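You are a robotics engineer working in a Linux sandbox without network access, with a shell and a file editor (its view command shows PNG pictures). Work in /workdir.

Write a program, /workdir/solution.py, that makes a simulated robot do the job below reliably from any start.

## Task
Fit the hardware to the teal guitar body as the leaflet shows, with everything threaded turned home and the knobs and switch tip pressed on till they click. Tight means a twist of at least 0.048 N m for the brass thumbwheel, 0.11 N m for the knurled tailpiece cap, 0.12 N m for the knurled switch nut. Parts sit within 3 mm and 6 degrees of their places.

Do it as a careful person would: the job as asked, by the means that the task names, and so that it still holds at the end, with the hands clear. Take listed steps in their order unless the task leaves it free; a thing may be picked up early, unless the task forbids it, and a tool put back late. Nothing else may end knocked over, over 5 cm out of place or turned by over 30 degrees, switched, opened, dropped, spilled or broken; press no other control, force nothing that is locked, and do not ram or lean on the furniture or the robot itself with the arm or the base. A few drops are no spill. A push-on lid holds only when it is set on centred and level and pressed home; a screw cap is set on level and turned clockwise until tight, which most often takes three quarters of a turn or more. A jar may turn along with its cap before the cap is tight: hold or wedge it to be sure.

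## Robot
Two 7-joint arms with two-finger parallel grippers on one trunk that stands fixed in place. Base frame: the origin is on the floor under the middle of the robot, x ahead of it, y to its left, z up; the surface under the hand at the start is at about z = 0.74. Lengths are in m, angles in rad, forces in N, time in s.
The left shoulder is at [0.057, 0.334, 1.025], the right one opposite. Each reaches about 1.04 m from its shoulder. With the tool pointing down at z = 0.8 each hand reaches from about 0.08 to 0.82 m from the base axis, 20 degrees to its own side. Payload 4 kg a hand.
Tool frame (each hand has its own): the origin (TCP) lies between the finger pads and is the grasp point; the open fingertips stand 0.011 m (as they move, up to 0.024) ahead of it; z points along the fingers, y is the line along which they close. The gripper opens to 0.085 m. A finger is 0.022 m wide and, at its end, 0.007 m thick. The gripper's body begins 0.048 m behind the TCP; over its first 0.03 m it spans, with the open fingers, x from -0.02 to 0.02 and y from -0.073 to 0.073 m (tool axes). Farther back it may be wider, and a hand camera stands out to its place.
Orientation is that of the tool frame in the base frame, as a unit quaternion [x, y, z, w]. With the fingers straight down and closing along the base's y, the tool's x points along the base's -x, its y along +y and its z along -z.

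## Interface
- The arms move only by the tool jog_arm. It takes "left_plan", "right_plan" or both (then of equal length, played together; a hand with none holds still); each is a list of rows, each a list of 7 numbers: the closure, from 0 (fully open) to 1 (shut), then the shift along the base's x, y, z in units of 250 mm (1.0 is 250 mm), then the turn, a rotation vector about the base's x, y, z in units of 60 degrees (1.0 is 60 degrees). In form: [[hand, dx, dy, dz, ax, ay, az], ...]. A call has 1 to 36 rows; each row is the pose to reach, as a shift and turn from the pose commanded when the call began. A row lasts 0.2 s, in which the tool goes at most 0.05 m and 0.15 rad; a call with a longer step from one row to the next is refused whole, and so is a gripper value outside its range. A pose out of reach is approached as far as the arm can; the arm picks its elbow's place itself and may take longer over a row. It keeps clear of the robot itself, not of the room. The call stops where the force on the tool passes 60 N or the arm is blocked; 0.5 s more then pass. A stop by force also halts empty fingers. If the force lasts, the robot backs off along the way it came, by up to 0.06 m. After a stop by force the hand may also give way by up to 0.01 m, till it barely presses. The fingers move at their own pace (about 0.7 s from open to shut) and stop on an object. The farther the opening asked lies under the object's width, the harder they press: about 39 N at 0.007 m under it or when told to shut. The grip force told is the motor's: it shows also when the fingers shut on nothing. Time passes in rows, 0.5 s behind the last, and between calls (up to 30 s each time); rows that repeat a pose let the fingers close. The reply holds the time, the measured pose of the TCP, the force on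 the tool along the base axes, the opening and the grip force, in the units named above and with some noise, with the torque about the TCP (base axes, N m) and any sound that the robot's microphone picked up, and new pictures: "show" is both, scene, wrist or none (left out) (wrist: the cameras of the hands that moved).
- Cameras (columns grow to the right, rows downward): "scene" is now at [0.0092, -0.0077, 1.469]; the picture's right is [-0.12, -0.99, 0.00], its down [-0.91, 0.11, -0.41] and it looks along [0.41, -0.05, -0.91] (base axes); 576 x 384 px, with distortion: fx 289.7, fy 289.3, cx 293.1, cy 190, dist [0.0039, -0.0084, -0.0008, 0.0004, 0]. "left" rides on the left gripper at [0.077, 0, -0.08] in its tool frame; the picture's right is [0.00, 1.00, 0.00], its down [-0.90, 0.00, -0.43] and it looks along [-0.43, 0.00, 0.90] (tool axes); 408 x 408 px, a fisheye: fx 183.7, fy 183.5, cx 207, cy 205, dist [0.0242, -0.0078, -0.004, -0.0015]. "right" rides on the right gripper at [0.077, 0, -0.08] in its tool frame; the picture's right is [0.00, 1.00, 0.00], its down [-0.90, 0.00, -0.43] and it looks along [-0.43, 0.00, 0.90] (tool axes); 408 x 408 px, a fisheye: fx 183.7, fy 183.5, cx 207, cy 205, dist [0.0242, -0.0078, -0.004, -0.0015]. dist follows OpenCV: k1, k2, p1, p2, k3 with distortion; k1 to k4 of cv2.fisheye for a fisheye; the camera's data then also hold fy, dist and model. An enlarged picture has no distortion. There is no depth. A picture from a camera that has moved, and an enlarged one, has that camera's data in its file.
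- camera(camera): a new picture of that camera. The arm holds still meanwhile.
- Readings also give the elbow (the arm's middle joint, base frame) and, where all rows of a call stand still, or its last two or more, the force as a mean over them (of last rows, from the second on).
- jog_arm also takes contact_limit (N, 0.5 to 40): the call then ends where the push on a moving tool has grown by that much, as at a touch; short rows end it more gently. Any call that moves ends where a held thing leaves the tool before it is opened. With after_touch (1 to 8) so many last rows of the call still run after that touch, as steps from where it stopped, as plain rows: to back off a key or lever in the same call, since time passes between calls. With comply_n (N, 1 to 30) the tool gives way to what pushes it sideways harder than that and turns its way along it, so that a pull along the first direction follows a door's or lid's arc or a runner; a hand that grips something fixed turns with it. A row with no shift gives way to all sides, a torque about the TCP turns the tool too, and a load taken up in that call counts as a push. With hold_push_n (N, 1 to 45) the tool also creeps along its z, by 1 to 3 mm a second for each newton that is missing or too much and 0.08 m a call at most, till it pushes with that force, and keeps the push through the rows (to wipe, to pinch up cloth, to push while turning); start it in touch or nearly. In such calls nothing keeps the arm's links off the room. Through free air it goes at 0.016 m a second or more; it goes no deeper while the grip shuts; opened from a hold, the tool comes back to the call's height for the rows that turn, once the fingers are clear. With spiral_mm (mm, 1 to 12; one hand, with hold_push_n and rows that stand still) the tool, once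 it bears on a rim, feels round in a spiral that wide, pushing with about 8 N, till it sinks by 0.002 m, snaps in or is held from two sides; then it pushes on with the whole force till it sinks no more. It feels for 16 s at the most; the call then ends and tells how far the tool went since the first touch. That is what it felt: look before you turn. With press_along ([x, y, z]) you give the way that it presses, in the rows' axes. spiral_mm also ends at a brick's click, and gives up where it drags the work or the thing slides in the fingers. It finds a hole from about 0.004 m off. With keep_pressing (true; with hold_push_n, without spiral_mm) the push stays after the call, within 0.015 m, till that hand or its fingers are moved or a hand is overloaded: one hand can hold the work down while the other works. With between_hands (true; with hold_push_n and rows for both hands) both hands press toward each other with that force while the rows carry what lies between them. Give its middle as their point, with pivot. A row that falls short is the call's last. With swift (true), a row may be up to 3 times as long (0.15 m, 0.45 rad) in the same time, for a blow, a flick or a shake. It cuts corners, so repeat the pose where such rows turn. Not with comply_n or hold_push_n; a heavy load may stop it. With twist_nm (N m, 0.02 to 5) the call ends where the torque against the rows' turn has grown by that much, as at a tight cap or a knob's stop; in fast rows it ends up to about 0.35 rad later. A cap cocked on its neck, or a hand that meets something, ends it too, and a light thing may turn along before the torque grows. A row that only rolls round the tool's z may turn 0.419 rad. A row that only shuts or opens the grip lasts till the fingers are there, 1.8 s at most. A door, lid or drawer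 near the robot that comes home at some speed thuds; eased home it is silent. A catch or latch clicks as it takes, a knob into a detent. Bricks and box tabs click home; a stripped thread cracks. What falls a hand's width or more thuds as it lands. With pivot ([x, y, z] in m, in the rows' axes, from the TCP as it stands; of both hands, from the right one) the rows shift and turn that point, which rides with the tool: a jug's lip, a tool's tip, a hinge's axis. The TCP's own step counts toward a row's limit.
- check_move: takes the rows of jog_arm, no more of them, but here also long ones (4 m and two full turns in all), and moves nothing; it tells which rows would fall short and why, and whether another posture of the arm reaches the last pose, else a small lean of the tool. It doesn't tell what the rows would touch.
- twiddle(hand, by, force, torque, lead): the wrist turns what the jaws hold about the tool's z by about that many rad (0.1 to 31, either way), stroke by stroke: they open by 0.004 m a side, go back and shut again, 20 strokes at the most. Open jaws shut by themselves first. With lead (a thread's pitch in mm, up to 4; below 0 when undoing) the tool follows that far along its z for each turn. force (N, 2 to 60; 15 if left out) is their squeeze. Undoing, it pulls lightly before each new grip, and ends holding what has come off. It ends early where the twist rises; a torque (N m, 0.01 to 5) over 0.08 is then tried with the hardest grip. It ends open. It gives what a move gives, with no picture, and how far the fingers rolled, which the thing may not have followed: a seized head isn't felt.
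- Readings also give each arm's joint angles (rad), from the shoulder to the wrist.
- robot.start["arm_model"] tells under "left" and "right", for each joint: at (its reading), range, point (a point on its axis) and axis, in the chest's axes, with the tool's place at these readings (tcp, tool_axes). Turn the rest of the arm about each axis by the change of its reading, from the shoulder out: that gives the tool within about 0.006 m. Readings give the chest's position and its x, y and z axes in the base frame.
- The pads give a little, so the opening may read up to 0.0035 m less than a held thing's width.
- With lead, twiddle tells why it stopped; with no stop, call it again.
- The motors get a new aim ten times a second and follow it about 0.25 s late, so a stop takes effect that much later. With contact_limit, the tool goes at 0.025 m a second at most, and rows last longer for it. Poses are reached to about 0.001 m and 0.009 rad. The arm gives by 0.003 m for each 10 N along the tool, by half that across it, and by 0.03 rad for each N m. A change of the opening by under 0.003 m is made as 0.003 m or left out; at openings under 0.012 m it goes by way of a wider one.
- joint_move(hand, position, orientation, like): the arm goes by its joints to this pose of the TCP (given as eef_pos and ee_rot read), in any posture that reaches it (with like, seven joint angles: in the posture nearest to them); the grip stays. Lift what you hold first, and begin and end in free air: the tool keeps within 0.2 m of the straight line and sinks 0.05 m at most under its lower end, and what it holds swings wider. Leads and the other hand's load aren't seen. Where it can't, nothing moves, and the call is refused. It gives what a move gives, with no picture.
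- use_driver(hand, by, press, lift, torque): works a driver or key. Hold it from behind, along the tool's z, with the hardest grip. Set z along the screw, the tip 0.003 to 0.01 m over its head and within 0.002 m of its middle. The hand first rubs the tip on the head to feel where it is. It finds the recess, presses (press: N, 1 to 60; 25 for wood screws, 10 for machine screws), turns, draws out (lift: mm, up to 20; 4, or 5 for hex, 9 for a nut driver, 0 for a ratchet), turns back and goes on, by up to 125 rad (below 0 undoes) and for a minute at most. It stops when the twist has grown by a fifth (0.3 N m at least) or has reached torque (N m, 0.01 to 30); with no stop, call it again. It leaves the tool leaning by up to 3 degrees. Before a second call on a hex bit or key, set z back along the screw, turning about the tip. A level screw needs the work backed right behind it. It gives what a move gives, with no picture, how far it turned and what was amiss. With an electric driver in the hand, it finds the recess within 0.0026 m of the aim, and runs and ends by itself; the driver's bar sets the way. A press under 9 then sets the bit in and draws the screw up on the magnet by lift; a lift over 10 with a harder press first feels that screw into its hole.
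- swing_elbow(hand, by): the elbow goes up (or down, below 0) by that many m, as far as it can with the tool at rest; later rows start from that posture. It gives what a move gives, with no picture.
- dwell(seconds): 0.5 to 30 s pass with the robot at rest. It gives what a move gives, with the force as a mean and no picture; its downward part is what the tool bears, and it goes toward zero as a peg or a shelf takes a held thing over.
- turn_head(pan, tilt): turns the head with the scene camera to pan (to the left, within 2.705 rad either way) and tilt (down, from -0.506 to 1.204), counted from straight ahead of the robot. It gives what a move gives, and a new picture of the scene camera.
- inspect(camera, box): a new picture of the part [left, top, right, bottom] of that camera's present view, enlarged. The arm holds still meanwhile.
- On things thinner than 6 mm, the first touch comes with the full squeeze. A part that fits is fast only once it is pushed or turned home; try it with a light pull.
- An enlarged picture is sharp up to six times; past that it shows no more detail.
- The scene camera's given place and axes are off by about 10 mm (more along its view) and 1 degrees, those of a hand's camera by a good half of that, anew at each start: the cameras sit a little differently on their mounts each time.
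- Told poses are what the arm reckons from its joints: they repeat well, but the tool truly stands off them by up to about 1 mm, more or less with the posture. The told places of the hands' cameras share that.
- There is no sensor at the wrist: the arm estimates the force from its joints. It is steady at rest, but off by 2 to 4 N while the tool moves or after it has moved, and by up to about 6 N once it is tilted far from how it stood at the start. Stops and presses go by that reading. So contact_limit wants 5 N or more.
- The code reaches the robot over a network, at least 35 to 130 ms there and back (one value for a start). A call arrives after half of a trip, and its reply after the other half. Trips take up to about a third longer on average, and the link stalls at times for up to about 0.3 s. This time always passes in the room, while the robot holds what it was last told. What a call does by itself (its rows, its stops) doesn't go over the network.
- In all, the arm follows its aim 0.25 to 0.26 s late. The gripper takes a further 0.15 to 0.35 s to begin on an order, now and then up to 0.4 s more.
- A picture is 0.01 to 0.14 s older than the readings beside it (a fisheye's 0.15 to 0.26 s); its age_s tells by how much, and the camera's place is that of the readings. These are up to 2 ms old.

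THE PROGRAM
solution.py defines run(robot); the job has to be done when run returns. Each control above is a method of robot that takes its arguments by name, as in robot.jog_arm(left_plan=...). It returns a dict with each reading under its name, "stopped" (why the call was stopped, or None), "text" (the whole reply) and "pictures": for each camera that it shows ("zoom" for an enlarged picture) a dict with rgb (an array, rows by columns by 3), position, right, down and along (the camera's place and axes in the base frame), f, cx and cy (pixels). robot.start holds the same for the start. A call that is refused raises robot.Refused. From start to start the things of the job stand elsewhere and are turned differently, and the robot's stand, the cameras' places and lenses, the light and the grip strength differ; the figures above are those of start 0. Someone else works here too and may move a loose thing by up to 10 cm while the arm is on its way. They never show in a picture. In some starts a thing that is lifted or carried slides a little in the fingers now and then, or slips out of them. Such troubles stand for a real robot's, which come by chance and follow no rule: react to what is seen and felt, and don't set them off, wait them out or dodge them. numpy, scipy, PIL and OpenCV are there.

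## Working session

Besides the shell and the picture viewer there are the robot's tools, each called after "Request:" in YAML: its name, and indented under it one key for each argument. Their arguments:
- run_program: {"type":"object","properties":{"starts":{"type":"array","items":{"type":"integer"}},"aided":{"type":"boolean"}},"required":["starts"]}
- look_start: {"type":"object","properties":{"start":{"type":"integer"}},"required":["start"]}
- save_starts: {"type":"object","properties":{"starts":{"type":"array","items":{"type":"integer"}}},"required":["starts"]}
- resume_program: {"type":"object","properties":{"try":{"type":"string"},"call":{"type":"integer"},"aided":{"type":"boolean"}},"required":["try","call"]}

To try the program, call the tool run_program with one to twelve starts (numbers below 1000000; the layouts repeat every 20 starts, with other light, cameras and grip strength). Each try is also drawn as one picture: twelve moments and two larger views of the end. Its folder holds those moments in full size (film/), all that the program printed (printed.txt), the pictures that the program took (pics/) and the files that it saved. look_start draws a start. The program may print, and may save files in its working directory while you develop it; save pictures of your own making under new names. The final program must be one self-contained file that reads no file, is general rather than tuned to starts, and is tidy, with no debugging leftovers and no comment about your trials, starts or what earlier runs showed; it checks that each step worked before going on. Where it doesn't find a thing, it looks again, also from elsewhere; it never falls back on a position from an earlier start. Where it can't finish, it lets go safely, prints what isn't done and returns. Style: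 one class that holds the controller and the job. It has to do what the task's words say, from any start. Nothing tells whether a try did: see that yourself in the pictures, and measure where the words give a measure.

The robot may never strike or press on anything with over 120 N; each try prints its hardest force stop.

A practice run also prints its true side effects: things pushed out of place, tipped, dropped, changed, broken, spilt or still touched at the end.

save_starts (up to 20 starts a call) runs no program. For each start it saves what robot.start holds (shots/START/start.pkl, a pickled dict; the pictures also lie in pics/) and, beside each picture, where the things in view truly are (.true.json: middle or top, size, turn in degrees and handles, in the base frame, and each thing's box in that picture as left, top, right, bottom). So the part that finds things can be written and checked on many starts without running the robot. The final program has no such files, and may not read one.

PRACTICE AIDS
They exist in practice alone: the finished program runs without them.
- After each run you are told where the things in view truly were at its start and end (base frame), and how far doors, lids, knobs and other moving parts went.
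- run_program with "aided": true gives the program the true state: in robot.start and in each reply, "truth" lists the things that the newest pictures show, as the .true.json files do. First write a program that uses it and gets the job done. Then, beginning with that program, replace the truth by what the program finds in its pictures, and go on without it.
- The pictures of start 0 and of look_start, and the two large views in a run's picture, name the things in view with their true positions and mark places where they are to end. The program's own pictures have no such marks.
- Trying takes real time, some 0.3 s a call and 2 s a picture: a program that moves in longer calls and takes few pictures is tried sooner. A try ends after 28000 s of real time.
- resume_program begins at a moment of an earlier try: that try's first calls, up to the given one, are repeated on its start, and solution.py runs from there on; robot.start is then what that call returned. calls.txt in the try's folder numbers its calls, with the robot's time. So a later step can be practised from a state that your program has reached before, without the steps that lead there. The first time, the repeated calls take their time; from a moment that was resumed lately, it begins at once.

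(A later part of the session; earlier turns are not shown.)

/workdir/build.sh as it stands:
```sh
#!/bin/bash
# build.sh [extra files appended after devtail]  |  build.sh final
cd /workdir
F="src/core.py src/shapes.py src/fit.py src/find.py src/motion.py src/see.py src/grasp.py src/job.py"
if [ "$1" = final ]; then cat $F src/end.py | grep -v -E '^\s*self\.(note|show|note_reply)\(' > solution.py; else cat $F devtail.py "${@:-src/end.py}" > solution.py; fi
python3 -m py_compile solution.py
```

```bash
cd /workdir && cat src/grasp.py
```

```text
    # ------------------------------------------------------------ picking up and setting down

    def plan_grasp(self, hand, part):
        """The best grasp of a part as it lies, other than those that have led nowhere."""
        grasps = grasps_of(part.kind, part.pose)
        for grasp, tried in itertools.product(grasps, part.tried):
            if norm(grasp.tool[:3, 3] - tried[:3, 3]) < 6 and np.vdot(grasp.tool[:3, :3], tried[:3, :3]) > 2.9:
                grasp.cost += 3
        return self.choose(hand, grasps, part)

    def lose(self, part):
        if part.pose is not None:
            part.last_pose = part.pose
        part.pose = None

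    def locate(self, hand, part, yaw, margin):
        """Looks closely at a loose part and gives the views, or gives it up as lost."""
        expected, views = part.pose, self.views_round(hand, outline_of(part.kind, part.pose), yaw, margin)
        part.last_pose = expected if part.sided else part.last_pose
        if not self.recognise(part, views):
            self.dropped, part.last_pose = part, expected
            part.misses += 1
            part.searches += 0.25
            raise Setback(f"the {part.kind.name} isn't where it was expected")
        return views

    def give_up(self, part, grasp, why):
        part.misses += 1
        part.tried.append(grasp.tool)
        raise Setback(f"the {part.kind.name} {why}")

    def pick(self, hand, part):
        """Takes up a loose part. Tells whether it is held so that it can go straight to its place."""
        kind = part.kind
        grasp = self.plan_grasp(hand, part)
        yaw = split_yaw(grasp.tool)[0] if grasp and part.misses % 2 == 0 else easy_yaw(hand, part.pose[:3, 3]) + 0.8 * math.sin(2 * part.misses)
        self.open_to(hand, grasp.widths[0] if grasp else FULL_OPEN)
        self.locate(hand, part, yaw, 12)
        grasp = self.plan_grasp(hand, part) or self.make_room(hand, part)
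        if grasp is None:
            raise Setback(f"there was no room for the fingers at the {kind.name}")
        self.open_to(hand, grasp.widths[0])
        depth = tip_reach(grasp.widths[1]) - outline_of(kind, inverse(grasp.tool) @ part.pose)[:, 2].min()
        self.travel(hand, self.raised(hand, grasp.tool @ shift(z=-depth - 7), 3, 2))
        views = [self.look(hand, outline_of(kind, part.pose), 10)]
        pose, fit = max((fit_part(kind, part.pose, views, STEADY, (reach, reach * 0.7, 1.2, 0.7, 0.5)) for reach in (1.5, 3.5)),
                        key=lambda found: found[1])
        self.note("hover", middle_of(kind, pose) - middle_of(kind, part.pose), "fit", fit, "yaw, tip", split_yaw(grasp.tool), "cost", grasp.cost, grasp.widths, grasp.direct, "depth", depth)
        self.show("hover", views[-1:], [(kind.solids, pose)])
        if fit < 0.45 and any(norm(grasp.tool[:3, 3] - tried[:3, 3]) < 12 for tried in part.tried):
            pose = part.pose
        elif fit < 0.45:
            self.give_up(part, grasp, "has moved")
        elif other_way_round(kind, pose, views):
            part.pose = upended(kind, pose)
            self.give_up(part, grasp, "lies the other way round")
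        goal, part.pose = pose @ inverse(part.pose) @ grasp.tool, pose
        short = self.feel(hand, goal, 4)
        if short > max(min(depth / 3, 3), 1.8):
            self.give_up(part, grasp, "has something in the fingers' way")
        if grasp.sidle is not None:
            self.jog(hand, [shift(*share * grasp.sidle) @ self.aim[hand] for share in (0.4, 0.7, 1)])
            self.note("sidled", self.tool(hand)[:3, 3] - goal[:3, 3], self.state[hand + "_ft_force"])
        self.grip(hand, grasp.squeeze)
        self.note("gripped", self.width(hand), self.state[hand + "_grasp_force"], "short", short, twist_of(inverse(goal) @ self.tool(hand)) * [1, 1, 1, 57, 57, 57])
        part.in_hand, part.span = between_pads(kind, inverse(self.tool(hand)) @ pose), grasp.widths[1]
        self.held[hand], part.pose, part.last_pose = part, None, pose
        if not self.holding(hand):
            if part.fit < 0.7:
                self.mirages.append(Record(kind=kind, spot=middle_of(kind, pose), reach=kind.half[0], fit=part.fit - 0.1))
            self.give_up(part, grasp, "was missed")
        if abs(middle_of(kind, pose)[2] - kind.height / 2 - self.table - BOARD_HEIGHT - STAND_HEIGHT) < 2 and kind.height < 7:
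            self.fixtures.append(prism(apply(pose, kind.outline * (0.8, 0.8, 0))))
        self.move(hand, shift(z=10) @ self.aim[hand], pace=0.2)
        return grasp.direct

    def fit_held(self, hand, view):
        """Finds how a part truly sits in the fingers. Tells how far that is from what was thought."""
        part = self.held[hand]
        kind, centre = part.kind, shift(*middle_of(part.kind, part.in_hand))
        link, solids = inverse(centre) @ part.in_hand, kind.solids
        if kind is PAD:
            solids = [block(*np.where(np.abs(part.in_hand[1, :2]) > 0.7, view.width / 2, kind.half), 0.5, 0, kind.wall[1])]

        def sighting(at):
            return [sight(view, solids, view.tool @ at @ link, (view.tool, "held", link), 1.0)]

        def fitted(start, spread):
            found = {"held": start}
            for reaches in ((2, 1.5), (1, 0.7, 0.5)):
                seen = sighting(found["held"])
                found = adjust(seen, found, {"held": (start, np.array(spread))}, reaches)
            return found["held"] @ link, support(seen, found)

        yaw = 1e-4 if kind.round else 0.005
        in_hand, fit = fitted(centre, [1, 0.3, 0.3, 0.003, 0.02, yaw])
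        turns = [spin(y=a) for a in np.radians(np.arange(-40, 41, 5 if kind.round else 2.5))]
        slid = best_move(sighting(centre), {"held": centre}, "held", turns, lattice(14, 0, 10, 1.0), 0.6)
        slid, slid_fit = fitted(slid, [3, 0.5, 3, 0.01, 0.1, 2 * yaw])
        self.note("in hand", middle_of(kind, in_hand) - centre[:3, 3], np.degrees(turn_of(in_hand @ inverse(part.in_hand))), fit, "| slid", middle_of(kind, slid) - centre[:3, 3], np.degrees(turn_of(slid @ inverse(part.in_hand))), slid_fit, "w", self.width(hand))
        if slid_fit > fit + 0.06 + 0.25 * norm(turn_of(slid @ inverse(in_hand))):
            in_hand, fit = slid, slid_fit
        self.show("held", [view], [(solids, view.tool @ in_hand)])
        if fit < 0.45:
            raise Setback(f"the {kind.name} wasn't made out in the fingers")
        change = np.linalg.norm(outline_of(kind, in_hand) - outline_of(kind, part.in_hand), axis=1).max()
        part.in_hand = in_hand
        return change

    def let_go(self, hand, gap=4.0, wipe=False):
        """Opens and draws back. A hand that leans sideways can `wipe` the part over with its upper finger."""
        part = self.held[hand]
        part.pose = self.tool(hand) @ part.in_hand
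        self.grip(hand, part.span + 2 * gap)
        self.held[hand] = None
        if wipe:
            self.move(hand, shift(*-20 * self.aim[hand][:2, 2]) @ self.aim[hand], pace=0.08)
        self.back_off(hand)

    def set_down(self, hand):
        """Puts the held part on a free spot of its board, as nearly upright as the hand can lean."""
        part, board = self.held[hand], self.boards[hand]
        kind, floor = part.kind, board[2, 3] + BOARD_HEIGHT
        plan = landing(kind, part.in_hand, part.span, 0.6 ** max(self.balks - 1, 0))
        self.balks += 1
        turn = np.cross(plan.up, -UP)
        level = DOWN @ pose(turn=turn * math.acos(-plan.up[2]) / max(norm(turn), 1e-9))
        lying = level @ part.in_hand
        level = shift(*-middle_of(kind, lying)[:2], plan.fall - outline_of(kind, lying)[:, 2].min()) @ level
        spots = apply(board, lattice(120, 60, 0, 20.0) + (0, 0, BOARD_HEIGHT + 1))
        free = (self.headroom(list(spots[:, None]), kind.half[0] + np.arange(5, 50, 10)) > 0).sum(axis=0)
        costs = 3.0 * (5 - free) + 30 * (free == 0) + np.linalg.norm(spots - board[:3, 3], axis=1) / 60
        options = []
        for i, yaw in itertools.product(costs.argsort()[:30], np.arange(24) * math.pi / 12):
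            tool = shift(*spots[i, :2], floor) @ spin(z=yaw) @ level
            turned = abs(wrap(heading((tool @ part.in_hand)[:3, 2]) - easy_yaw(hand, spots[i]))) * (plan.tilt > kind.rights)
            folded = max(370 - norm(to_wrist(hand, tool)), 0)
            options.append(Record(tool=tool, widths=(part.span + 3,), cost=costs[i] + 1.5 * turned + 0.08 * folded + 3 * (self.balks > 1) * math.sin(self.balks + yaw)))
        spot = self.choose(hand, options)
        if spot is None:
            raise Setback(f"there is no room to set the {kind.name} down")
        self.note("setting down", kind.name, "lean", math.degrees(math.acos(-plan.up[2])), "tilt", plan.tilt, "fall", plan.fall, "yaw, tip", split_yaw(spot.tool), spot.tool[:3, 3], "cost", spot.cost)
        if plan.up[2] > -0.85:
            self.carry(hand, self.raised(hand, upright(spot.tool[:3, 3], split_yaw(spot.tool)[0]), 20))
        self.carry(hand, self.raised(hand, shift(z=12) @ spot.tool, 8, 2))
        self.feel(hand, shift(z=-0.8) @ spot.tool, 2, limit=15.0)
        self.note("touched down", self.tool(hand)[2, 3] - spot.tool[2, 3], self.state[hand + "_joint angles"], self.width(hand), self.state[hand + "_ft_force"])
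        sideways = abs(plan.up[1]) > 0.3
        self.let_go(hand, 1.6 if sideways else 4, sideways and plan.tilt > 105)
        self.balks = 0
        if plan.up[2] > -0.7:
            self.cramped.add(hand)
        tilt = 0 if plan.tilt <= kind.rights else min(kind.rests, key=lambda rest: abs(rest - plan.tilt))
        part.pose = part.last_pose = lying_level(kind, part.pose, tilt, floor)

    def nudge_body(self, hand, spot, way):
        """Slides the body a little with the sides of the open fingers on its rim at a spot. Tells whether they had room."""
        tips = (*spot[:2], self.table + 29 + tip_reach(50))
        options = [Record(tool=upright(tips - gap * way, heading(side * way)), widths=(50,), cost=gap / 4, gap=gap)
                   for side in (1, -1) for gap in (18, 22, 26)]
        start = self.choose(hand, options)
        if start is not None:
            self.open_to(hand, 50)
            self.travel(hand, self.raised(hand, start.tool, 5, 14))
            self.move(hand, start.tool, pace=0.2)
            self.move(hand, shift(*(start.gap - 11 + NUDGE) * way) @ start.tool, pace=0.06)
            self.note("nudged", self.state[hand + "_ft_force"], start.gap)
            self.nudged += NUDGE * way
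            self.move_body(shift(*NUDGE * way) @ self.body)
            self.move(hand, start.tool, pace=0.3)
            self.refind_body(hand)
        return start is not None

    def drag(self, hand, part, steps):
        """Slides a loose part with the fingertips pressed on its top, by the first of some steps that leaves the hand room."""
        width = 12 if part.kind is WASHER else 0
        for step in steps:
            shares = np.linspace(0, 1, int(norm(step) / 5) + 3)
            start = self.choose(hand, touches_of(part.kind, part.pose, width), part, np.outer(shares[::-2], step))
            if start is not None:
                self.open_to(hand, width)
                self.travel(hand, self.raised(hand, start.tool, 6, 3))
                pressed = shift(z=-5.5) @ start.tool
                self.jog(hand, self.path(hand, [pressed], 0.08))
                self.jog(hand, [shift(*share * step) @ pressed for share in shares])
                self.note("dragged", step, self.tool(hand)[:3, 3] - start.tool[:3, 3] - step, self.state[hand + "_ft_force"], "cost", start.cost)
                part.pose = shift(*step) @ part.pose
                return self.back_off(hand)
        part.misses += 1
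        raise Setback(f"the {part.kind.name} can't be slid")

    def ledges(self, spot):
        """Poses along the edges of the surface that bears a spot, with x pointing outward."""
        board = min(self.boards.values(), key=lambda T: norm(T[:3, 3] - spot))
        if spot[2] > self.body[2, 3] - POCKET_DEPTH / 2:
            edges = zip(apply(self.body, OUTLINE), apply(self.body, OUTLINE[1:]))
        elif spot[2] > self.table + BODY_HEIGHT / 2:
            edges = [apply(self.body, POCKET_MOUTH)]
        elif spot[2] > self.table + BOARD_HEIGHT / 2:
            edges = [apply(board, np.c_[edge, (BOARD_HEIGHT,) * 2]) for edge in BOARD_EDGES]
        else:
            edges = [np.array([(board[0, 3] - BENCH_FRONT, spot[1] + y, self.table) for y in (200, -200)])]
        return [shift(*(a + share * (b - a))) @ spin(z=heading(b - a) - math.pi / 2)
                for a, b in edges for share in np.linspace(0, 1, int(norm(b - a) / 20) + 3)[1:-1]]

    def nearest_ledge(self, hand, part):
        """The edge to which a flat part is best slid, and the yaw of the tool that takes it there."""
        spot, ledges, options = part.pose[:3, 3], self.ledges(part.pose[:3, 3]), []
        ways = np.array([np.linspace(spot, ledge[:3, 3], 24) for ledge in ledges])
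        ways[..., 2] = spot[2] + 1.5
        blocked = (self.headroom(list(ways.reshape(-1, 1, 3)), (14, 21), part) < 0).reshape(2, len(ledges), -1)
        for i, (ledge, share) in enumerate(zip(ledges, blocked.mean(axis=(0, 2)))):
            way = ledge[:3, 3] - spot
            cost = norm(way) * (0.05 + 3 * share) + 3 * (1 - unit(way) @ ledge[:3, 0]) + 3 * part.misses * math.sin(i * part.misses) ** 2
            options += [Record(tool=upright(apply(ledge, (12, 0, 1 + tip_reach(38))), heading(side * ledge[:3, 0])),
                               widths=(38,), cost=cost, ledge=ledge, side=side) for side in (1, -1)]
        return self.choose(hand, options, part)

    def overhang(self, hand, part):
        """Slides a washer, which gives the pads no hold where it lies flat, out over an edge.

        Over a low edge it tips and can be taken as usual. At a high one it stays level: the grasp for that is given,
        in which the fingers go down beyond the edge and sidle up to it.
        """
        plan, level = self.nearest_ledge(hand, part), part.pose[2, 3]
        if plan is None:
            return None
        ledge, search = plan.ledge, 18 if plan.ledge[2, 3] < self.table + 1 else 6
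        inset = -9 if abs(ledge[2, 3] - self.table - BOARD_HEIGHT) < 1 else 2.0
        self.note("ledge", ledge[:3, 3], heading(ledge[:3, 0]), plan.cost, plan.side)
        for _ in range(9):
            self.open_to(hand, 40)
            views = self.locate(hand, part, heading(plan.side * ledge[:3, 0]), 30)
            if tilt_of(part.pose) > 0.2 or abs(part.pose[2, 3] - level) > 4:
                return self.plan_grasp(hand, part)
            step = (apply(ledge, (-search - 6, 0, 0)) - part.pose[:3, 3]) * (1, 1, 0)
            at = apply(inverse(ledge), part.pose[:3, 3])
            if at[0] > -search - 12 and abs(at[1]) < 12:
                (ledge, fit), search = fit_ledge(views, ledge @ shift(y=at[1]), search), 3
                at = apply(inverse(ledge), part.pose[:3, 3])
                self.note("ledge seen", ledge[:3, 3], heading(ledge[:3, 0]), "fit", fit, "washer at", at)
                self.show("ledge", views, [([block(20, 30, 0.5, -1, 0, at=(-20, 0), rims=[1], sides=False)], ledge)])
                if fit < 0.4:
                    raise Setback("the edge beside the washer wasn't made out")
                if inset > 0 and at[0] > -inset - 1.2:
                    tool = upright(apply(ledge, (14.5, at[1], tip_reach(28) - 4)), heading(plan.side * ledge[:3, 0]))
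                    return Record(tool=tool, sidle=-5 * ledge[:3, 0], widths=(38, 28), squeeze=25, direct=True, cost=0)
                step = ledge[:3, 0] * (-inset - at[0])
            self.drag(hand, part, [step * min(1, most / norm(step)) for most in (110, 40, 15)])
        return None

    def make_room(self, hand, part):
        """Deals with a part that the fingers can't get at, by shifting the body, a neighbour or the part itself."""
        if part.kind is WASHER and tilt_of(part.pose) < 0.2:
            return self.overhang(hand, part)
        middle, outline = middle_of(part.kind, part.pose), outline_of(part.kind, part.pose)
        way = unit((self.body[:3, 3] - middle) * (1, 1, 0))
        if 0 < beyond_rim(self.body, middle) < 32 and norm(self.nudged + NUDGE * way) < 1.6 * NUDGE:
            rim = next(spot for spot in middle + np.outer(np.arange(500), way) if beyond_rim(self.body, spot) < 0)
            if self.nudge_body(hand, rim, way):
                return None
        part.misses += 1
        for other in sorted(self.loose(), key=lambda p: math.inf if p.pose is None else norm(p.pose[:3, 3] - middle)):
            if other is not part and other.pose is not None and norm(other.pose[:3, 3] - middle) < 40 + other.kind.half[0]:
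                if self.plan_grasp(hand, other) and other.misses < 2:
                    other.misses += 1
                    self.pick(hand, other)
                    return self.set_down(hand)
        outline[:, 2] = middle[2] = outline[:, 2].min() + 2
        steps = np.array([apply(spin(z=a), (r, 0, 0)) for r in (8, 16, 28) for a in np.arange(12) * math.pi / 6 + part.misses])
        free = (self.headroom([outline + step for step in steps], (1, 5, 10, 15, 20, 30), part) > 0).sum(axis=0)
        blocked = self.headroom([outline + step / 2 for step in steps], [0], part)[0] < 0
        falls = np.maximum(*(self.headroom(list((middle + share * steps)[:, None]), [0], part)[0] for share in (1, 1.4)))
        return self.drag(hand, part, steps[np.argsort(3 * blocked + 4 * (falls > 14) - free, kind="stable")[:8]])

    def loose(self):
        return [part for part in self.parts if not any(seat.part is part for seat in self.seats)]
```

```bash
cd /workdir && cat src/job.py src/end.py devtail.py
```

```text
    # ------------------------------------------------------------ setting in place

    def place_of(self, seat):
        """A seat's pose on the bench. A ring goes round its pickup wherever in the cavity that sits."""
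        place = self.body @ seat.pose
        if seat.kind is RING:
            for under in self.seats:
                if under.part and under.kind in (BLACK, SILVER) and (under.pose[:2, 3] == seat.pose[:2, 3]).all():
                    turn = wrap(heading((inverse(place) @ under.part.pose)[:3, 0]), math.pi)
                    place = placed(place @ spin(z=turn), (*middle_of(under.kind, under.part.pose)[:2], place[2, 3]))
        return place

    def laid_on(self, seat):
        """Where a part comes to rest when it is only laid on its seat."""
        return shift(z=seat.rest - seat.pose[2, 3]) @ self.place_of(seat)

    def plan_entry(self, hand, seat, in_hand, span, angles=None):
        """The tool's pose when it lets a part go on its seat, turned to leave the hand most room."""
        skin, laid, options = gripper_skin(span), self.laid_on(seat), []
        for angle in angles or np.arange(0, 2 * math.pi, math.pi / 12 if seat.kind.round else math.pi):
            tool = laid @ spin(z=angle) @ inverse(in_hand)
            above = max(self.body[2, 3] + 0.5 - apply(tool, skin)[:, 2].min(), 0)
            if above < max(seat.entry - seat.rest - 2, 0.5) and tool[2, 2] < -0.85:
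                options.append(Record(tool=shift(z=above) @ tool, widths=(span + 8, span), angle=angle,
                                      foot=seat.rest + above, cost=0))
        return self.choose(hand, options)

    def sight_seat(self, views, seat, search, carried=()):
        """Brings the body's pose, and that of a pickup in the seat, up to date. Tells whether the views bear it out."""
        spot = seat.pose[:3, 3]
        body, fit = self.fit_body(views, spot, 60, search, carried)
        self.note("target", apply(body, spot) - apply(self.body, spot), math.degrees(turn_of(body @ inverse(self.body))[2]), "fit", fit)
        self.show("target", views[-2:], [(BODY, body)])
        latest = borne_out([sight(views[-1], BODY, body, others=[*carried, *self.fitted()])], {"thing": body})
        if fit < 0.4 or (len(latest) >= 15 and latest.mean() < 0.25):
            return False
        self.move_body(body)
        for under in self.seats:
            if seat.kind is RING and under.part and under.kind in (BLACK, SILVER) and (under.pose[:2, 3] == spot[:2]).all():
                under.part.pose, fit = fit_part(under.kind, under.part.pose, views, LEVEL, others=[(BODY, body), *carried])
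                self.note("pickup", twist_of(inverse(self.body @ under.pose) @ under.part.pose), fit)
        return True

    def mouth_of(self, seat):
        """The corners of the space through which a part goes onto its seat."""
        a, b = seat.kind.half
        return apply(self.body @ shift(*seat.pose[:2, 3]), list(itertools.product((-a, a), (-b, b), (0, seat.entry))))

    def view_seat(self, hand, seat, part):
        """Close views of a seat from the hand, still empty, turned as it will bring the part."""
        grasp, entry = self.plan_grasp(hand, part), None
        if grasp and grasp.direct:
            entry = self.plan_entry(hand, seat, inverse(grasp.tool) @ part.pose, grasp.widths[1])
        self.open_to(hand, FULL_OPEN)
        for attempt in range(2):
            if attempt:
                self.refind_body(hand)
            mouth = self.mouth_of(seat)
            views = self.views_round(hand, mouth, split_yaw(entry.tool)[0] if entry else easy_yaw(hand, mouth[0]), 10)
            if self.sight_seat(views, seat, 5):
                return views
        raise Setback(f"the place for the {seat.kind.name} wasn't made out")

    def line_up(self, hand, seat, views):
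        """Brings the held part over its seat, with both in one picture. Gives the plan for lowering it."""
        part, kind = self.held[hand], seat.kind
        top = max([seat.entry] + [s.z[-1] for s in FITTINGS if norm(s.at - seat.pose[:2, 3]) < 3])
        for _ in range(4):
            entry = self.plan_entry(hand, seat, part.in_hand, part.span)
            if entry is None:
                break
            self.carry(hand, shift(z=top + 9 - entry.foot) @ entry.tool)
            view = self.look(hand, np.vstack([self.mouth_of(seat), outline_of(kind, self.tool(hand) @ part.in_hand)]), 8)
            if self.fit_held(hand, view) < 2.5:
                if not self.sight_seat(views + [view], seat, 0, [(kind.solids, view.tool @ part.in_hand)]):
                    raise Setback("the body has moved")
                entry = self.plan_entry(hand, seat, part.in_hand, part.span, [entry.angle])
                if entry:
                    return entry
        raise Setback(f"the {kind.name} can't go on as it is held")

    def circle(self, hand, radius):
        """Rubs the held part round on what it stands on, so that it can slip in."""
        centre = self.aim[hand]
        rows = [shift(radius * min(i / 3, 1) * math.cos(i * 0.7), radius * min(i / 3, 1) * math.sin(i * 0.7), -3) @ centre for i in range(12)]
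        self.jog(hand, rows + [shift(z=-3) @ centre, shift(z=-1) @ centre])

    def push_on(self, hand):
        """Pushes the held part down till it clicks or resists too much, then eases off. Tells whether it clicked."""
        start, clicks = self.aim[hand], self.clicks
        for depth in (15, 4, 4):
            stopped = self.jog(hand, [shift(z=-z) @ self.aim[hand] for z in np.linspace(0, depth, depth // 2 + 1)])
            self.note("pushed", self.tool(hand)[2, 3] - start[2, 3], self.state[hand + "_ft_force"], self.clicks - clicks)
            if stopped or self.clicks > clicks or self.state[hand + "_ft_force"][2] > 26:
                break
        self.jog(hand, [placed(start, (*start[:2, 3], self.tool(hand)[2, 3]))])
        return self.clicks > clicks

    def insert(self, hand, seat, entry):
        """Lowers the held part onto its seat, feeling round for the way in where it catches, and lets it go."""
        part, kind, clicks = self.held[hand], seat.kind, self.clicks
        self.move(hand, shift(z=seat.entry + 3 - entry.foot) @ entry.tool, pace=0.15)
        self.note("over entry", twist_of(inverse(entry.tool) @ self.tool(hand)) * [1, 1, 1, 57, 57, 57], "yaw", split_yaw(entry.tool)[0])
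        shallow, threaded = seat.entry - entry.foot < 2, bool(seat.twist and kind.flips)
        for radius in (0, 1.2, 2.0, 2.8, 3.6):
            if radius:
                self.circle(hand, radius)
            self.feel(hand, placed(self.aim[hand], (*self.aim[hand][:2, 3], entry.tool[2, 3] - 2 - 2.5 * threaded)), 1.8, 1)
            foot = entry.foot + self.tool(hand)[2, 3] - entry.tool[2, 3]
            self.note("lowered", radius, "foot", foot, "wanted", entry.foot, self.tool(hand)[:2, 3] - entry.tool[:2, 3], self.state[hand + "_ft_force"], self.width(hand))
            entered = foot < (entry.foot + 1.5 if shallow else seat.entry - 1.3)
            if entered and (radius or (foot < entry.foot + 1.8 and not shallow)):
                entered = kind is not TIP or self.push_on(hand)
                if entered:
                    break
        if not entered or not self.holding(hand):
            raise Setback(f"the {kind.name} didn't go on")
        if threaded and foot < seat.rest - 2.4:
            part.in_hand, part.sided = righted(kind, part.in_hand), True
            raise Setback(f"the {kind.name} slides over its thread and must be turned over")
        self.let_go(hand)
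        self.lay(seat, part, entry.angle)
        seat.felt = seat.pressed and self.clicks > clicks
        seat.fast |= seat.felt

    def lay(self, seat, part, angle=0.0):
        """Takes a part to lie on its seat."""
        part.pose, part.sided = self.laid_on(seat) @ spin(z=angle), False
        seat.part, seat.fast, seat.felt = part, seat.rest == seat.pose[2, 3], False

    def unseat(self, seat, why):
        """Takes a part to be loose again."""
        seat.part.misses += 1
        seat.part = None
        raise Setback(f"the {seat.kind.name} {why}")

    # ------------------------------------------------------------ making fast

    def screw(self, hand, seat):
        """Turns a threaded part down in long light strokes, then tightens it till the wrist feels the twist."""
        part, span = seat.part, seat.kind.span
        spot = (*part.pose[:2, 3], self.body[2, 3] + seat.tips + tip_reach(span))
        centre = upright(spot, easy_yaw(hand, spot))
        self.open_to(hand, span + 8)
        self.travel(hand, self.raised(hand, centre, 3, 2))
        centre = centre @ spin(z=-SIDE[hand] * self.state[hand + "_joint angles"][6])
        self.move(hand, placed(centre, self.aim[hand][:3, 3]))
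        if self.feel(hand, centre, 4) > 2:
            raise Setback(f"the fingers didn't get round the {seat.kind.name}")
        loose, light = self.closure[hand], 1 - (span - 3.5) / FULL_OPEN
        rolls = [(a, 0, loose) for a in 0.385 * np.arange(1, 8)] + [(2.695, 0, light), (2.695, -1, light)]
        rolls += [(a, -1, light) for a in 0.385 * np.arange(6, -8, -1)] + [(-2.695, -1, loose), (-2.695, 0, loose)]
        rolls += [(a, 0, loose) for a in 0.385 * np.arange(-6, 1)]
        for _ in range(5 if part.pose[2, 3] > self.body[2, 3] + seat.pose[2, 3] + 1.5 else 0):
            start = self.aim[hand]
            stopped = self.jog(hand, [start @ shift(z=-down) @ spin(z=-a) for a, down, _ in rolls], [grip for *_, grip in rolls])
            self.note("strokes", stopped, self.tool(hand)[:3, 3] - centre[:3, 3], self.state[hand + "_joint angles"][6], self.state[hand + "_ft_force"])
            if stopped:
                raise Setback(f"turning the {seat.kind.name} was stopped: {stopped}")
        part.pose = placed(part.pose, (*part.pose[:2, 3], self.body[2, 3] + seat.pose[2, 3]))
        stops = []
        while len(stops) < 6 and stops[-2:] != [True, True]:
            stops.append("twist" in (self.act("twiddle", hand=hand, by=8.0, force=15, torque=seat.twist, lead=0.3) or ""))
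            self.aim[hand] = self.tool(hand)
            self.note("twiddled", self.tool(hand)[:3, 3] - centre[:3, 3], self.width(hand))
            self.open_to(hand, span + 9)
            if self.tool(hand)[2, 3] > centre[2, 3] + 0.8 or not stops[-1]:
                self.move(hand, placed(self.aim[hand], centre[:3, 3]))
        self.back_off(hand, 35)
        if not any(stops):
            part.sided = seat.kind.flips
            part.pose = part.last_pose = upended(seat.kind, part.pose) if part.sided else part.pose
            self.unseat(seat, "turns without getting tight")
        if stops[-2:] != [True, True]:
            raise Setback(f"the {seat.kind.name} didn't come tight")
        seat.felt = True

    def press(self, hand, seat):
        """Pushes a knob or the tip on with the shut fingertips till it clicks."""
        part = seat.part
        spot = (*part.pose[:2, 3], self.body[2, 3] + seat.pose[2, 3] + seat.kind.height + tip_reach(0))
        home = upright(spot, split_yaw(self.aim[hand])[0])
        self.travel(hand, self.raised(hand, home, 6, 12))
        self.grip(hand, 0)
        clicks = self.clicks
        short = self.feel(hand, shift(z=-3.2) @ home, 2, 1)
        self.note("touched top", self.tool(hand)[2, 3] - home[2, 3], short)
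        if short < 0.8:
            self.lose(part)
            self.unseat(seat, "has come off")
        for depth in (11, 4, 4, 4, 4, 4):
            stopped = self.jog(hand, [shift(z=-min(2.5 * i, depth)) @ self.aim[hand] for i in range(1, depth // 2 + 2)])
            self.note("pressed", self.tool(hand)[2, 3] - home[2, 3], self.state[hand + "_ft_force"], self.clicks - clicks, stopped)
            if stopped or self.clicks > clicks or self.state[hand + "_ft_force"][2] > 40:
                break
        sunk = self.tool(hand)[2, 3] < home[2, 3] - 0.3
        self.back_off(hand, 55)
        self.open_to(hand, 40)
        seat.felt = self.clicks > clicks
        if not seat.felt and not sunk:
            raise Setback(f"the {seat.kind.name} didn't click")

    def misplacement(self, kind, T, place):
        """How far off a place a part is, as a share of what is allowed."""
        off = inverse(place) @ righted(kind, T)
        turned = 0 if kind.round else wrap(heading(off[:3, 0]), math.pi)
        return max(norm(middle_of(kind, off) - UP * kind.height / 2) / 3, math.degrees(math.hypot(tilt_of(off), turned)) / 6)

    def check(self, hand, seat):
        """Looks whether a part sits in its place. One that doesn't counts as loose again."""
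        part, kind = seat.part, seat.kind
        place = seat.pose if seat.fast else shift(*seat.pose[:2, 3], seat.rest)
        part.pose = placed(part.pose, (*part.pose[:2, 3], self.body[2, 3] + place[2, 3]))
        outline, yaw = outline_of(kind, part.pose), split_yaw(self.aim[hand])[0]
        self.open_to(hand, max(kind.span + 14, 40))
        self.station(hand, middle_of(kind, part.pose) + apply(spin(z=yaw), (45, 0, 160)), yaw)
        views = [self.look(hand, outline, 12)]
        others = [(WOOD, self.body)] + self.fitted(seat)
        pose, fit = fit_part(kind, part.pose, views, LEVEL, others=others)
        fit -= 0.6 * off_colour(kind, colour_of(kind, pose, views)) * (kind is PAD)
        self.note("checked", twist_of(inverse(self.body @ place) @ pose)[:3], self.misplacement(kind, pose, self.body @ place), "fit", fit, "colour", off_colour(kind, colour_of(kind, pose, views)))
        self.show("check", views, [(kind.solids, pose)])
        if fit < 0.72 or self.misplacement(kind, pose, self.body @ place) > 0.6:
            views += self.views_round(hand, outline, yaw, 25)
            body, body_fit = self.fit_body(views, seat.pose[:3, 3], 80, 4)
            if body_fit > 0.5:
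                self.move_body(body)
            else:
                self.refind_body(hand)
                views = self.views_round(hand, outline_of(kind, part.pose), yaw, 25)
            others = [(WOOD, self.body)] + self.fitted(seat)
            pose, fit = settle(kind, part.pose, views, [self.body[2, 3] + place[2, 3]], others)
            fit -= 0.6 * off_colour(kind, colour_of(kind, pose, views)) * (kind is PAD)
            self.note("checked again", twist_of(inverse(self.body @ place) @ pose) * [1, 1, 1, 57, 57, 57], self.misplacement(kind, pose, self.body @ place), "fit", fit, body_fit)
            self.show("recheck", views, [(kind.solids, pose)])
        if seat.felt:
            return
        if fit < (0.42 if kind is PAD else 0.55):
            self.lose(part)
            self.unseat(seat, "isn't in its place")
        part.pose = pose
        if self.misplacement(kind, pose, self.body @ place) > 0.9:
            self.unseat(seat, "doesn't sit right")

    # ------------------------------------------------------------ the job

    def recover(self, hand):
        """Brings a hand out of a setback: clear of the work, with nothing between its fingers."""
        self.rest(1.5)
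        part = self.held[hand]
        if part and not self.holding(hand):
            part.last_pose, part.sided, self.held[hand] = self.tool(hand) @ part.in_hand, False, None
            self.dropped = part
        if self.held[hand] is None:
            self.grip(hand, max(self.width(hand) + 6, part.span + 4 if part else 0))
        if self.headroom([apply(self.tool(hand), self.bulk(hand))], [10]).min() < 12 or part:
            self.back_off(hand)
        if self.held[hand]:
            self.unwind(hand)
            self.set_down(hand)

    def next_part(self, hand, kind):
        """A loose part of that kind: first one that has gone astray, else the easiest to take."""
        loose = [p for p in self.loose() if p.kind is kind]
        astray = [p for p in loose if p.last_pose is not None]
        known = [p for p in loose if p.pose is not None]
        part = min(astray or known or loose, key=lambda p: p.misses + (0 if p.pose is None else tilt_of(p.pose)))
        if part.pose is None:
            self.search(hand, part)
        return part

    def fit(self, hand, seat):
        """Takes a seat as far on toward done as it goes."""
        part, self.dropped = self.dropped, None
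        if part and part.kind is seat.kind and part.last_pose is not None and norm((part.last_pose - self.place_of(seat))[:2, 3]) < 15:
            self.lay(seat, part)
            self.check(hand, seat)
        if seat.part is None:
            part = self.next_part(hand, seat.kind)
            views = self.view_seat(hand, seat, part) if tilt_of(part.pose) < 0.8 else None
            if not self.pick(hand, part) or views is None:
                return self.set_down(hand)
            self.insert(hand, seat, self.line_up(hand, seat, views))
        if not seat.fast:
            (self.press if seat.pressed else self.screw)(hand, seat)
            seat.fast = True
        self.check(hand, seat)
        seat.done = True

    def persist(self, hand, step, done, attempts):
        """Repeats a step till it is done, recovering from each setback."""
        shaken = False
        for _ in range(attempts):
            try:
                if shaken:
                    self.recover(hand)
                shaken = False
                self.take_turn(hand)
                step()
            except (Setback, ValueError, cv2.error) as setback:
                print(f"Setback: {setback}.")
                self.note("SETBACK", setback, "" if isinstance(setback, Setback) else traceback.format_exc())
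                shaken = True
            if not shaken and done():
                return True
        return False

    def get_ready(self, hand):
        if hand == HANDS[0]:
            self.find_body(hand)
        self.find_mount(hand)
        self.calibrate(hand)
        if not self.fixtures:
            self.station(hand, (*(self.body[:2, 3] + (40, 0)), self.table + 380), lean=-0.8)
            self.fixtures += find_leaflet(self.look(hand), self.body, self.table)
        self.take_stock(hand)

    def work(self):
        for hand in HANDS:
            if not self.persist(hand, lambda: self.get_ready(hand), lambda: True, 3):
                return
        for seat in self.seats:
            hand = seat.kind.hand
            self.note("=====", seat.kind.name, self.seats.index(seat))
            if not self.persist(hand, lambda: self.fit(hand, seat), lambda: seat.done, 40):
                self.persist(hand, lambda: self.recover(hand), lambda: True, 2)
                return

    def finish(self):
        """Takes both hands clear and tells what is left undone."""
        for hand in sorted(self.working):
            self.persist(hand, lambda: self.park(hand), lambda: True, 3)
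        undone = [seat.kind.name for seat in self.seats if not seat.done]
        print("Not done: " + ", ".join(undone) + "." if undone else "All parts are fitted.")


def run(robot):
    job = GuitarJob(robot)
    job.work()
    job.finish()


import pickle, time, traceback
np.set_printoptions(precision=2, suppress=True, linewidth=220)
LOG = open('log.txt', 'w'); T0 = time.time(); SHOWN = []; CALLS = [0]
def pack(v): return {k: (vars(x) if k == 'lens' else x) for k, x in vars(v).items() if k not in ('image', 'field', 'known')}
def _note(self, *words):
    text = ' '.join(f'{w:.2f}' if isinstance(w, float) else f'{w[0]:.2f} {w[1]}' if isinstance(w, tuple) and len(w) == 2 and isinstance(w[1], np.ndarray) else str(w) for w in words)
    print(f"[{self.state['time']:.0f}s {time.time() - T0:.0f}r #{CALLS[0]}]", text, file=LOG, flush=True)
def _show(self, tag, views, items):
    ims = []
    for v in views:
        v = Record(**{**vars(v), 'known': None})
        im = np.ascontiguousarray(cv2.resize(v.rgb[:, :, ::-1], (408, 408)))
        for sol, T in items:
            for u in project(v.lens, apply(inverse(v.camera) @ T, sight(v, sol, T, step=2.0).points)) * 408 / np.array(v.lens.size):
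                if abs(u).max() < 1e4: cv2.circle(im, (int(u[0] * 8), int(u[1] * 8)), 4, (255, 0, 255), -1, cv2.LINE_AA, 3)
        ims.append(im)
    name = f"{len(SHOWN):03d}_{tag}"; SHOWN.append(name)
    cv2.imwrite(name + '.jpg', np.hstack(ims), [1, 88])
    pickle.dump(dict(views=[{**pack(v), 'rgb': cv2.imencode('.jpg', v.rgb, [1, 97, cv2.IMWRITE_JPEG_SAMPLING_FACTOR, cv2.IMWRITE_JPEG_SAMPLING_FACTOR_444])[1]} for v in views], poses=[T for _, T in items], job=snapshot(self)), open(name + '.pkl', 'wb'))
    self.note('  ->', name)
def snapshot(j):
    P = {id(p): i for i, p in enumerate(j.parts)}
    return dict(mount=j.mount, correction=j.correction, bias=j.bias, aim=j.aim, closure=j.closure, table=j.table, body=j.body, boards=j.boards, fixtures=j.fixtures, working=j.working, nudged=j.nudged,
        held={h: P.get(id(p)) for h, p in j.held.items()}, parts=[{k: v for k, v in vars(p).items() if k != 'kind'} for p in j.parts],
        dropped=P.get(id(j.dropped)), seats=[(P.get(id(s.part)), s.fast, s.done) for s in j.seats], calls=CALLS[0], time=j.state['time'], mirages=[(m.kind.name, m.spot) for m in j.mirages])
def restore(j, d):
    for k in ('correction', 'bias', 'aim', 'closure', 'table', 'body', 'boards', 'fixtures', 'working', 'nudged'): setattr(j, k, d[k])
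    j.mount = d.get('mount', j.mount)
    for p, v in zip(j.parts, d['parts']): vars(p).update(v)
    j.held = {h: None if i is None else j.parts[i] for h, i in d['held'].items()}
    for s, (i, fast, done) in zip(j.seats, d['seats']): s.part, s.fast, s.done = None if i is None else j.parts[i], fast, done
    return j
def _reply(self, name):
    lines = [l for l in self.state['text'].split('chest axes')[-1].split('\n')[1:] if l and 'so far' not in l and 'head pan' not in l and "force on the tool changed" not in l]
    if lines: self.note('   ', name, lines)
_call = GuitarJob.call
def _counted(self, name, **a):
    r = _call(self, name, **a); CALLS[0] += 1; return r
GuitarJob.note, GuitarJob.show, GuitarJob.note_reply, GuitarJob.call = _note, _show, _reply, _counted
```

```bash
cd /workdir && cat offl.py && cat mock0.py | head -60 && ./build.sh && time python3 mock0.py 3 2>&1 | tail -20
```

```text
import sys,pickle,glob,time,subprocess
subprocess.run("cd /workdir; cat src/core.py src/shapes.py src/fit.py $(for f in find motion see grasp job; do [ -f src/$f.py ] && echo src/$f.py; done) devtail.py > /tmp/lib_%d.py"%__import__('os').getpid(),shell=True)
exec(compile(open('/tmp/lib_%d.py'%__import__('os').getpid()).read().replace("open('log.txt', 'w')","__import__('sys').stdout"),'/tmp/lib_%d.py'%__import__('os').getpid(),'exec'))
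exec(open('/tmp/seed.py').read())
np.set_printoptions(precision=2,suppress=True,linewidth=170)
cv2.setNumThreads(1)
def unpack(d,corr=None):
    v=Record(**d); v.lens=Record(**v.lens)
    if v.rgb.ndim<3: v.rgb=cv2.imdecode(v.rgb,1)
    v.image,v.grain=prepare(v.rgb)
    v.known=None
    if not hasattr(v,'body'): v.body=shift(z=-5000)
    if not hasattr(v,'stop'): v.stop=tuple(np.round(v.told[:3,3]/7))
    if corr is not None: v.camera=v.told@inverse(corr[v.hand])
    return v
def robot_of(s): return Record(start=pickle.load(open(f'/workdir/shots/{s%20}/start.pkl','rb')))
def job_of(s): return seeded(robot_of(s),s)
def load(s):
    d=pickle.load(open(sorted(glob.glob(f'/workdir/runs/0[01]?_start{s}/survey.pkl'))[-1],'rb'))
    return job_of(s),{k:[unpack(v,d['correction']) for v in x] for k,x in d['views'].items()}
def shown(run,name):
    d=pickle.load(open(sorted(glob.glob(f'/workdir/runs/{run}*/{name}*.pkl'))[0],'rb'))
    return restore(GuitarJob(robot_of(0)),d['job']),[unpack({'body':d['job']['body'],**v}) for v in d['views']],d['poses']
def draw(v,items,scale=2,col=(255,0,255)):
    im=cv2.resize(v.rgb[:,:,::-1],None,fx=scale,fy=scale,interpolation=cv2.INTER_CUBIC)
    for sol,T in items:
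        M=inverse(v.camera)@T; eye=inverse(M)[:3,3]
        P,_=all_edges(sol,eye,1.5); P=P[~hidden(sol,P,eye)]
        for u in project(v.lens,apply(M,P)):
            u=(u+0.5)*scale-0.5
            if abs(u).max()<1e4: cv2.circle(im,(int(u[0]*8),int(u[1]*8)),5,col,-1,cv2.LINE_AA,3)
    return im
def tile(ims,cols,out='/tmp/o.png'):
    H=max(i.shape[0] for i in ims); W=max(i.shape[1] for i in ims)
    ims=[cv2.copyMakeBorder(i,0,H-i.shape[0],0,W-i.shape[1],0) for i in ims]
    while len(ims)%cols: ims.append(np.zeros((H,W,3),np.uint8))
    cv2.imwrite(out,np.vstack([np.hstack(ims[i:i+cols]) for i in range(0,len(ims),cols)]))
def ortho(views,low,high,z,ppm=1.5,items=(),prisms=()):
    x,y=np.meshgrid(np.arange(high[0],low[0],-1/ppm),np.arange(high[1],low[1],-1/ppm),indexing='ij')
    G=np.dstack([x,y,np.full_like(x,z)]); out=np.zeros(x.shape+(3,),np.uint8)
    for v in sorted(views,key=lambda v:v.lens.fx):
        px=project(v.lens,apply(inverse(v.camera),G)); ok=in_frame(v.lens,px)
        out[ok]=sample(v.rgb,px)[ok][:,::-1]
    eye=views[0].camera[:3,3]
    for name,sol,T in items:
        e=apply(inverse(T),eye); P,_=all_edges(sol,e,2.0); P=apply(T,P[~hidden(sol,P,e)])
        Q=eye+(P-eye)*((z-eye[2])/(P[:,2:]-eye[2]))
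        U=np.c_[(high[1]-Q[:,1])*ppm,(high[0]-Q[:,0])*ppm]
        for u in U: cv2.circle(out,(int(u[0]*8),int(u[1]*8)),4,(255,0,255),-1,cv2.LINE_AA,3)
        if len(U): cv2.putText(out,name,(int(U[:,0].min()),int(U[:,1].min())-2),0,0.38,(0,0,160),1,cv2.LINE_AA)
    for o,top,_ in prisms: cv2.polylines(out,[np.int32(np.c_[(high[1]-o[:,1])*ppm,(high[0]-o[:,0])*ppm])],True,(0,200,0),1)
    return out
TRUTH=pickle.load(open('/workdir/truth.pkl','rb'))
RECT={'left':((-185,200),(315,510)),'right':((-185,-545),(315,-215))}
KINDS=[PAD,SILVER,BLACK,RING,WHEEL,BRIDGE,BAR,CAP,JACK,WASHER,NUT,AMBER,VOLUME,TIP]
# smoke test: kinematics only, perception stubbed; usage mock0.py [-v] starts
import sys,os,pickle,numpy as np,time as _t
os.makedirs('/tmp/mock',exist_ok=True); os.chdir('/tmp/mock')
G={'__name__':'sol'}; exec(compile(open('/workdir/solution.py').read(),'/workdir/solution.py','exec'),G); exec(open('/tmp/seed.py').read(),G); globals().update({k:v for k,v in G.items() if not k.startswith('__')})
cv2.setNumThreads(1)
G['support']=lambda *a:0.9; G['settle']=lambda k,T,*a,**o:(T,0.9); G['fit_part']=lambda k,T,*a,**o:(T,0.9); G['adjust']=lambda s,f,*a:f; G['best_move']=lambda s,f,n,*a:f[n]
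G['other_way_round']=lambda *a:False; G['fit_ledge']=lambda v,l,s:(l,0.9)
G['off_colour']=lambda *a:0; G['colour_of']=lambda *a:0
G['sight']=lambda v,*a,**o:Record(view=v,points=np.zeros((1,3)),tangents=np.zeros((1,3)),chain=[])
G['prepare']=lambda rgb:(None,1)
GuitarJob.show=lambda *a:None
def search(j,hand,part): raise Setback('search '+part.kind.name)
GuitarJob.search=search; GuitarJob.refind_body=lambda *a:None
class Robot:
    class Refused(Exception): pass
    def __init__(s,n):
        s.start=pickle.load(open(f'/workdir/shots/{n}/start.pkl','rb')); s.t=0; s.w={h:85. for h in HANDS}; s.T={}; s.q={h:s.start[h+'_joint angles'][6] for h in HANDS}; s.n=0; s.pics=0; s.warn=set(); s.span=0
        for h in HANDS:
            s.T[h]=shift(*(1000*np.array(s.start[h+'_eef_pos']))); s.T[h][:3,:3]=Rotation.from_quat(s.start[h+'_ee_rot']).as_matrix()
    def reply(s,stopped=None,text='',**k):
        s.n+=1; r=dict(time=s.t,stopped=stopped,text='chest axes\n'+text,pictures={},**k)
        for h in HANDS:
            r.update({h+'_eef_pos':s.T[h][:3,3]/1000,h+'_ee_rot':Rotation.from_matrix(s.T[h][:3,:3]).as_quat(),h+'_width':s.w[h]/1000,h+'_ft_force':[0,0,0],h+'_torque':[0,0,0],h+'_grasp_force':30,h+'_elbow':[0,0,2],h+'_joint angles':[0]*6+[s.q[h]]})
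        return r
    def jog_arm(s,left_plan=None,right_plan=None,**o):
        caller=[f.name for f in __import__('traceback').extract_stack()]
        for h,p in (('left',left_plan),('right',right_plan)):
            if not p: continue
            assert len(p)<=36; T0=s.T[h]
            for r in p:
                T=placed(pose(turn=np.array(r[4:])*math.pi/3)@T0,T0[:3,3]+250*np.array(r[1:4]))
                assert norm(T[:3,3]-s.T[h][:3,3])<=50 and norm(turn_of(T@inverse(s.T[h])))<=(0.419 if 'screw' in caller else 0.15) and 0<=r[0]<=1,('row',r,caller)
                s.q[h]+=-SIDE[h]*(wrap(split_yaw(T)[0]-split_yaw(s.T[h])[0])-wrap(easy_yaw(h,T[:3,3])-easy_yaw(h,s.T[h][:3,3])))
                s.T[h]=T; s.w[h]=85*(1-r[0]); s.t+=0.2
                where=(h,[c for c in caller if c in('pick','set_down','line_up','view_seat','insert','screw','press','check','park','calibrate')][-1:],s.seat)
                if abs(s.q[h])>3.0: s.warn.add(f'q7 {where}')
                if norm(to_wrist(h,T))>733: s.warn.add(f'reach {where}')
                if 'move' in caller and 'insert' not in caller and 'back_off' not in caller and caller[-5]!='pick' and CHECK:
                    room=s.j.headroom([apply(T,s.j.bulk(h))],[1]).min()
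                    if room<1: s.warn.add(f'room {where}')
            if 'pick' in caller and 'grip' in caller: s.span=s.j.lastspan
            if 'let_go' in caller: s.span=0
            s.w[h]=max(s.w[h],s.span-.3 if s.span else 0)
            if 'feel' in caller and ('insert' in caller or 'press' in caller):
                s.T[h]=shift(z=4.5 if 'press' in caller or s.seat in (6,7,14) else 2)@s.T[h]; s.t+=.7; return s.reply('contact')
        s.t+=0.7; return s.reply(text='heard: snap' if 'press' in caller else '')
    def joint_move(s,hand,position,orientation,like):
        s.T[hand]=shift(*(1000*np.array(position))); s.T[hand][:3,:3]=Rotation.from_quat(orientation).as_matrix(); s.q[hand]=0; s.t+=8; return s.reply()
    def dwell(s,seconds): s.t+=seconds; return s.reply()
    def twiddle(s,**k): s.t+=10; return s.reply('twist')
    def pic(s,h):
        C=s.T[h]@CAMERA_MOUNT; s.pics+=1
        return dict(rgb=np.zeros((408,408,3),np.uint8),position=C[:3,3]/1000,right=C[:3,0],down=C[:3,1],along=C[:3,2],f=400,cx=204,cy=204)
    def camera(s,camera): r=s.reply(); r['pictures'][camera]=s.pic(camera); return r
    def inspect(s,camera,box): r=s.reply(); r['pictures']['zoom']=s.pic(camera); return r
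_pg=GuitarJob.plan_grasp
def pg(j,*a):
    t=_t.time(); g=_pg(j,*a); j.robot.tp=max(j.robot.tp,_t.time()-t); j.lastspan=g.widths[1] if g else 0; return g
GuitarJob.plan_grasp=pg
_fit=GuitarJob.fit
                                                                   ~~~~^^^^^^^^^^^^^
  File "/workdir/solution.py", line 2142, in fit
    if not self.pick(hand, part) or views is None:
           ~~~~~~~~~^^^^^^^^^^^^
  File "/workdir/solution.py", line 1621, in pick
    self.locate(hand, part, yaw, 12)
    ~~~~~~~~~~~^^^^^^^^^^^^^^^^^^^^^
  File "/workdir/solution.py", line 1603, in locate
    if not self.recognise(part, views):
           ~~~~~~~~~~~~~~^^^^^^^^^^^^^
  File "/workdir/solution.py", line 1537, in recognise
    self.rule_out_known(views, part)
    ~~~~~~~~~~~~~~~~~~~^^^^^^^^^^^^^
  File "/workdir/solution.py", line 1532, in rule_out_known
    mark_known(view, things)
    ~~~~~~~~~~^^^^^^^^^^^^^^
  File "/workdir/solution.py", line 477, in mark_known
    known = np.zeros((*view.image.shape[:2], 3), np.uint8)
                       ^^^^^^^^^^^^^^^^
AttributeError: 'NoneType' object has no attribute 'shape'
real	0m1.878s
user	0m1.916s
sys	0m0.107s
```

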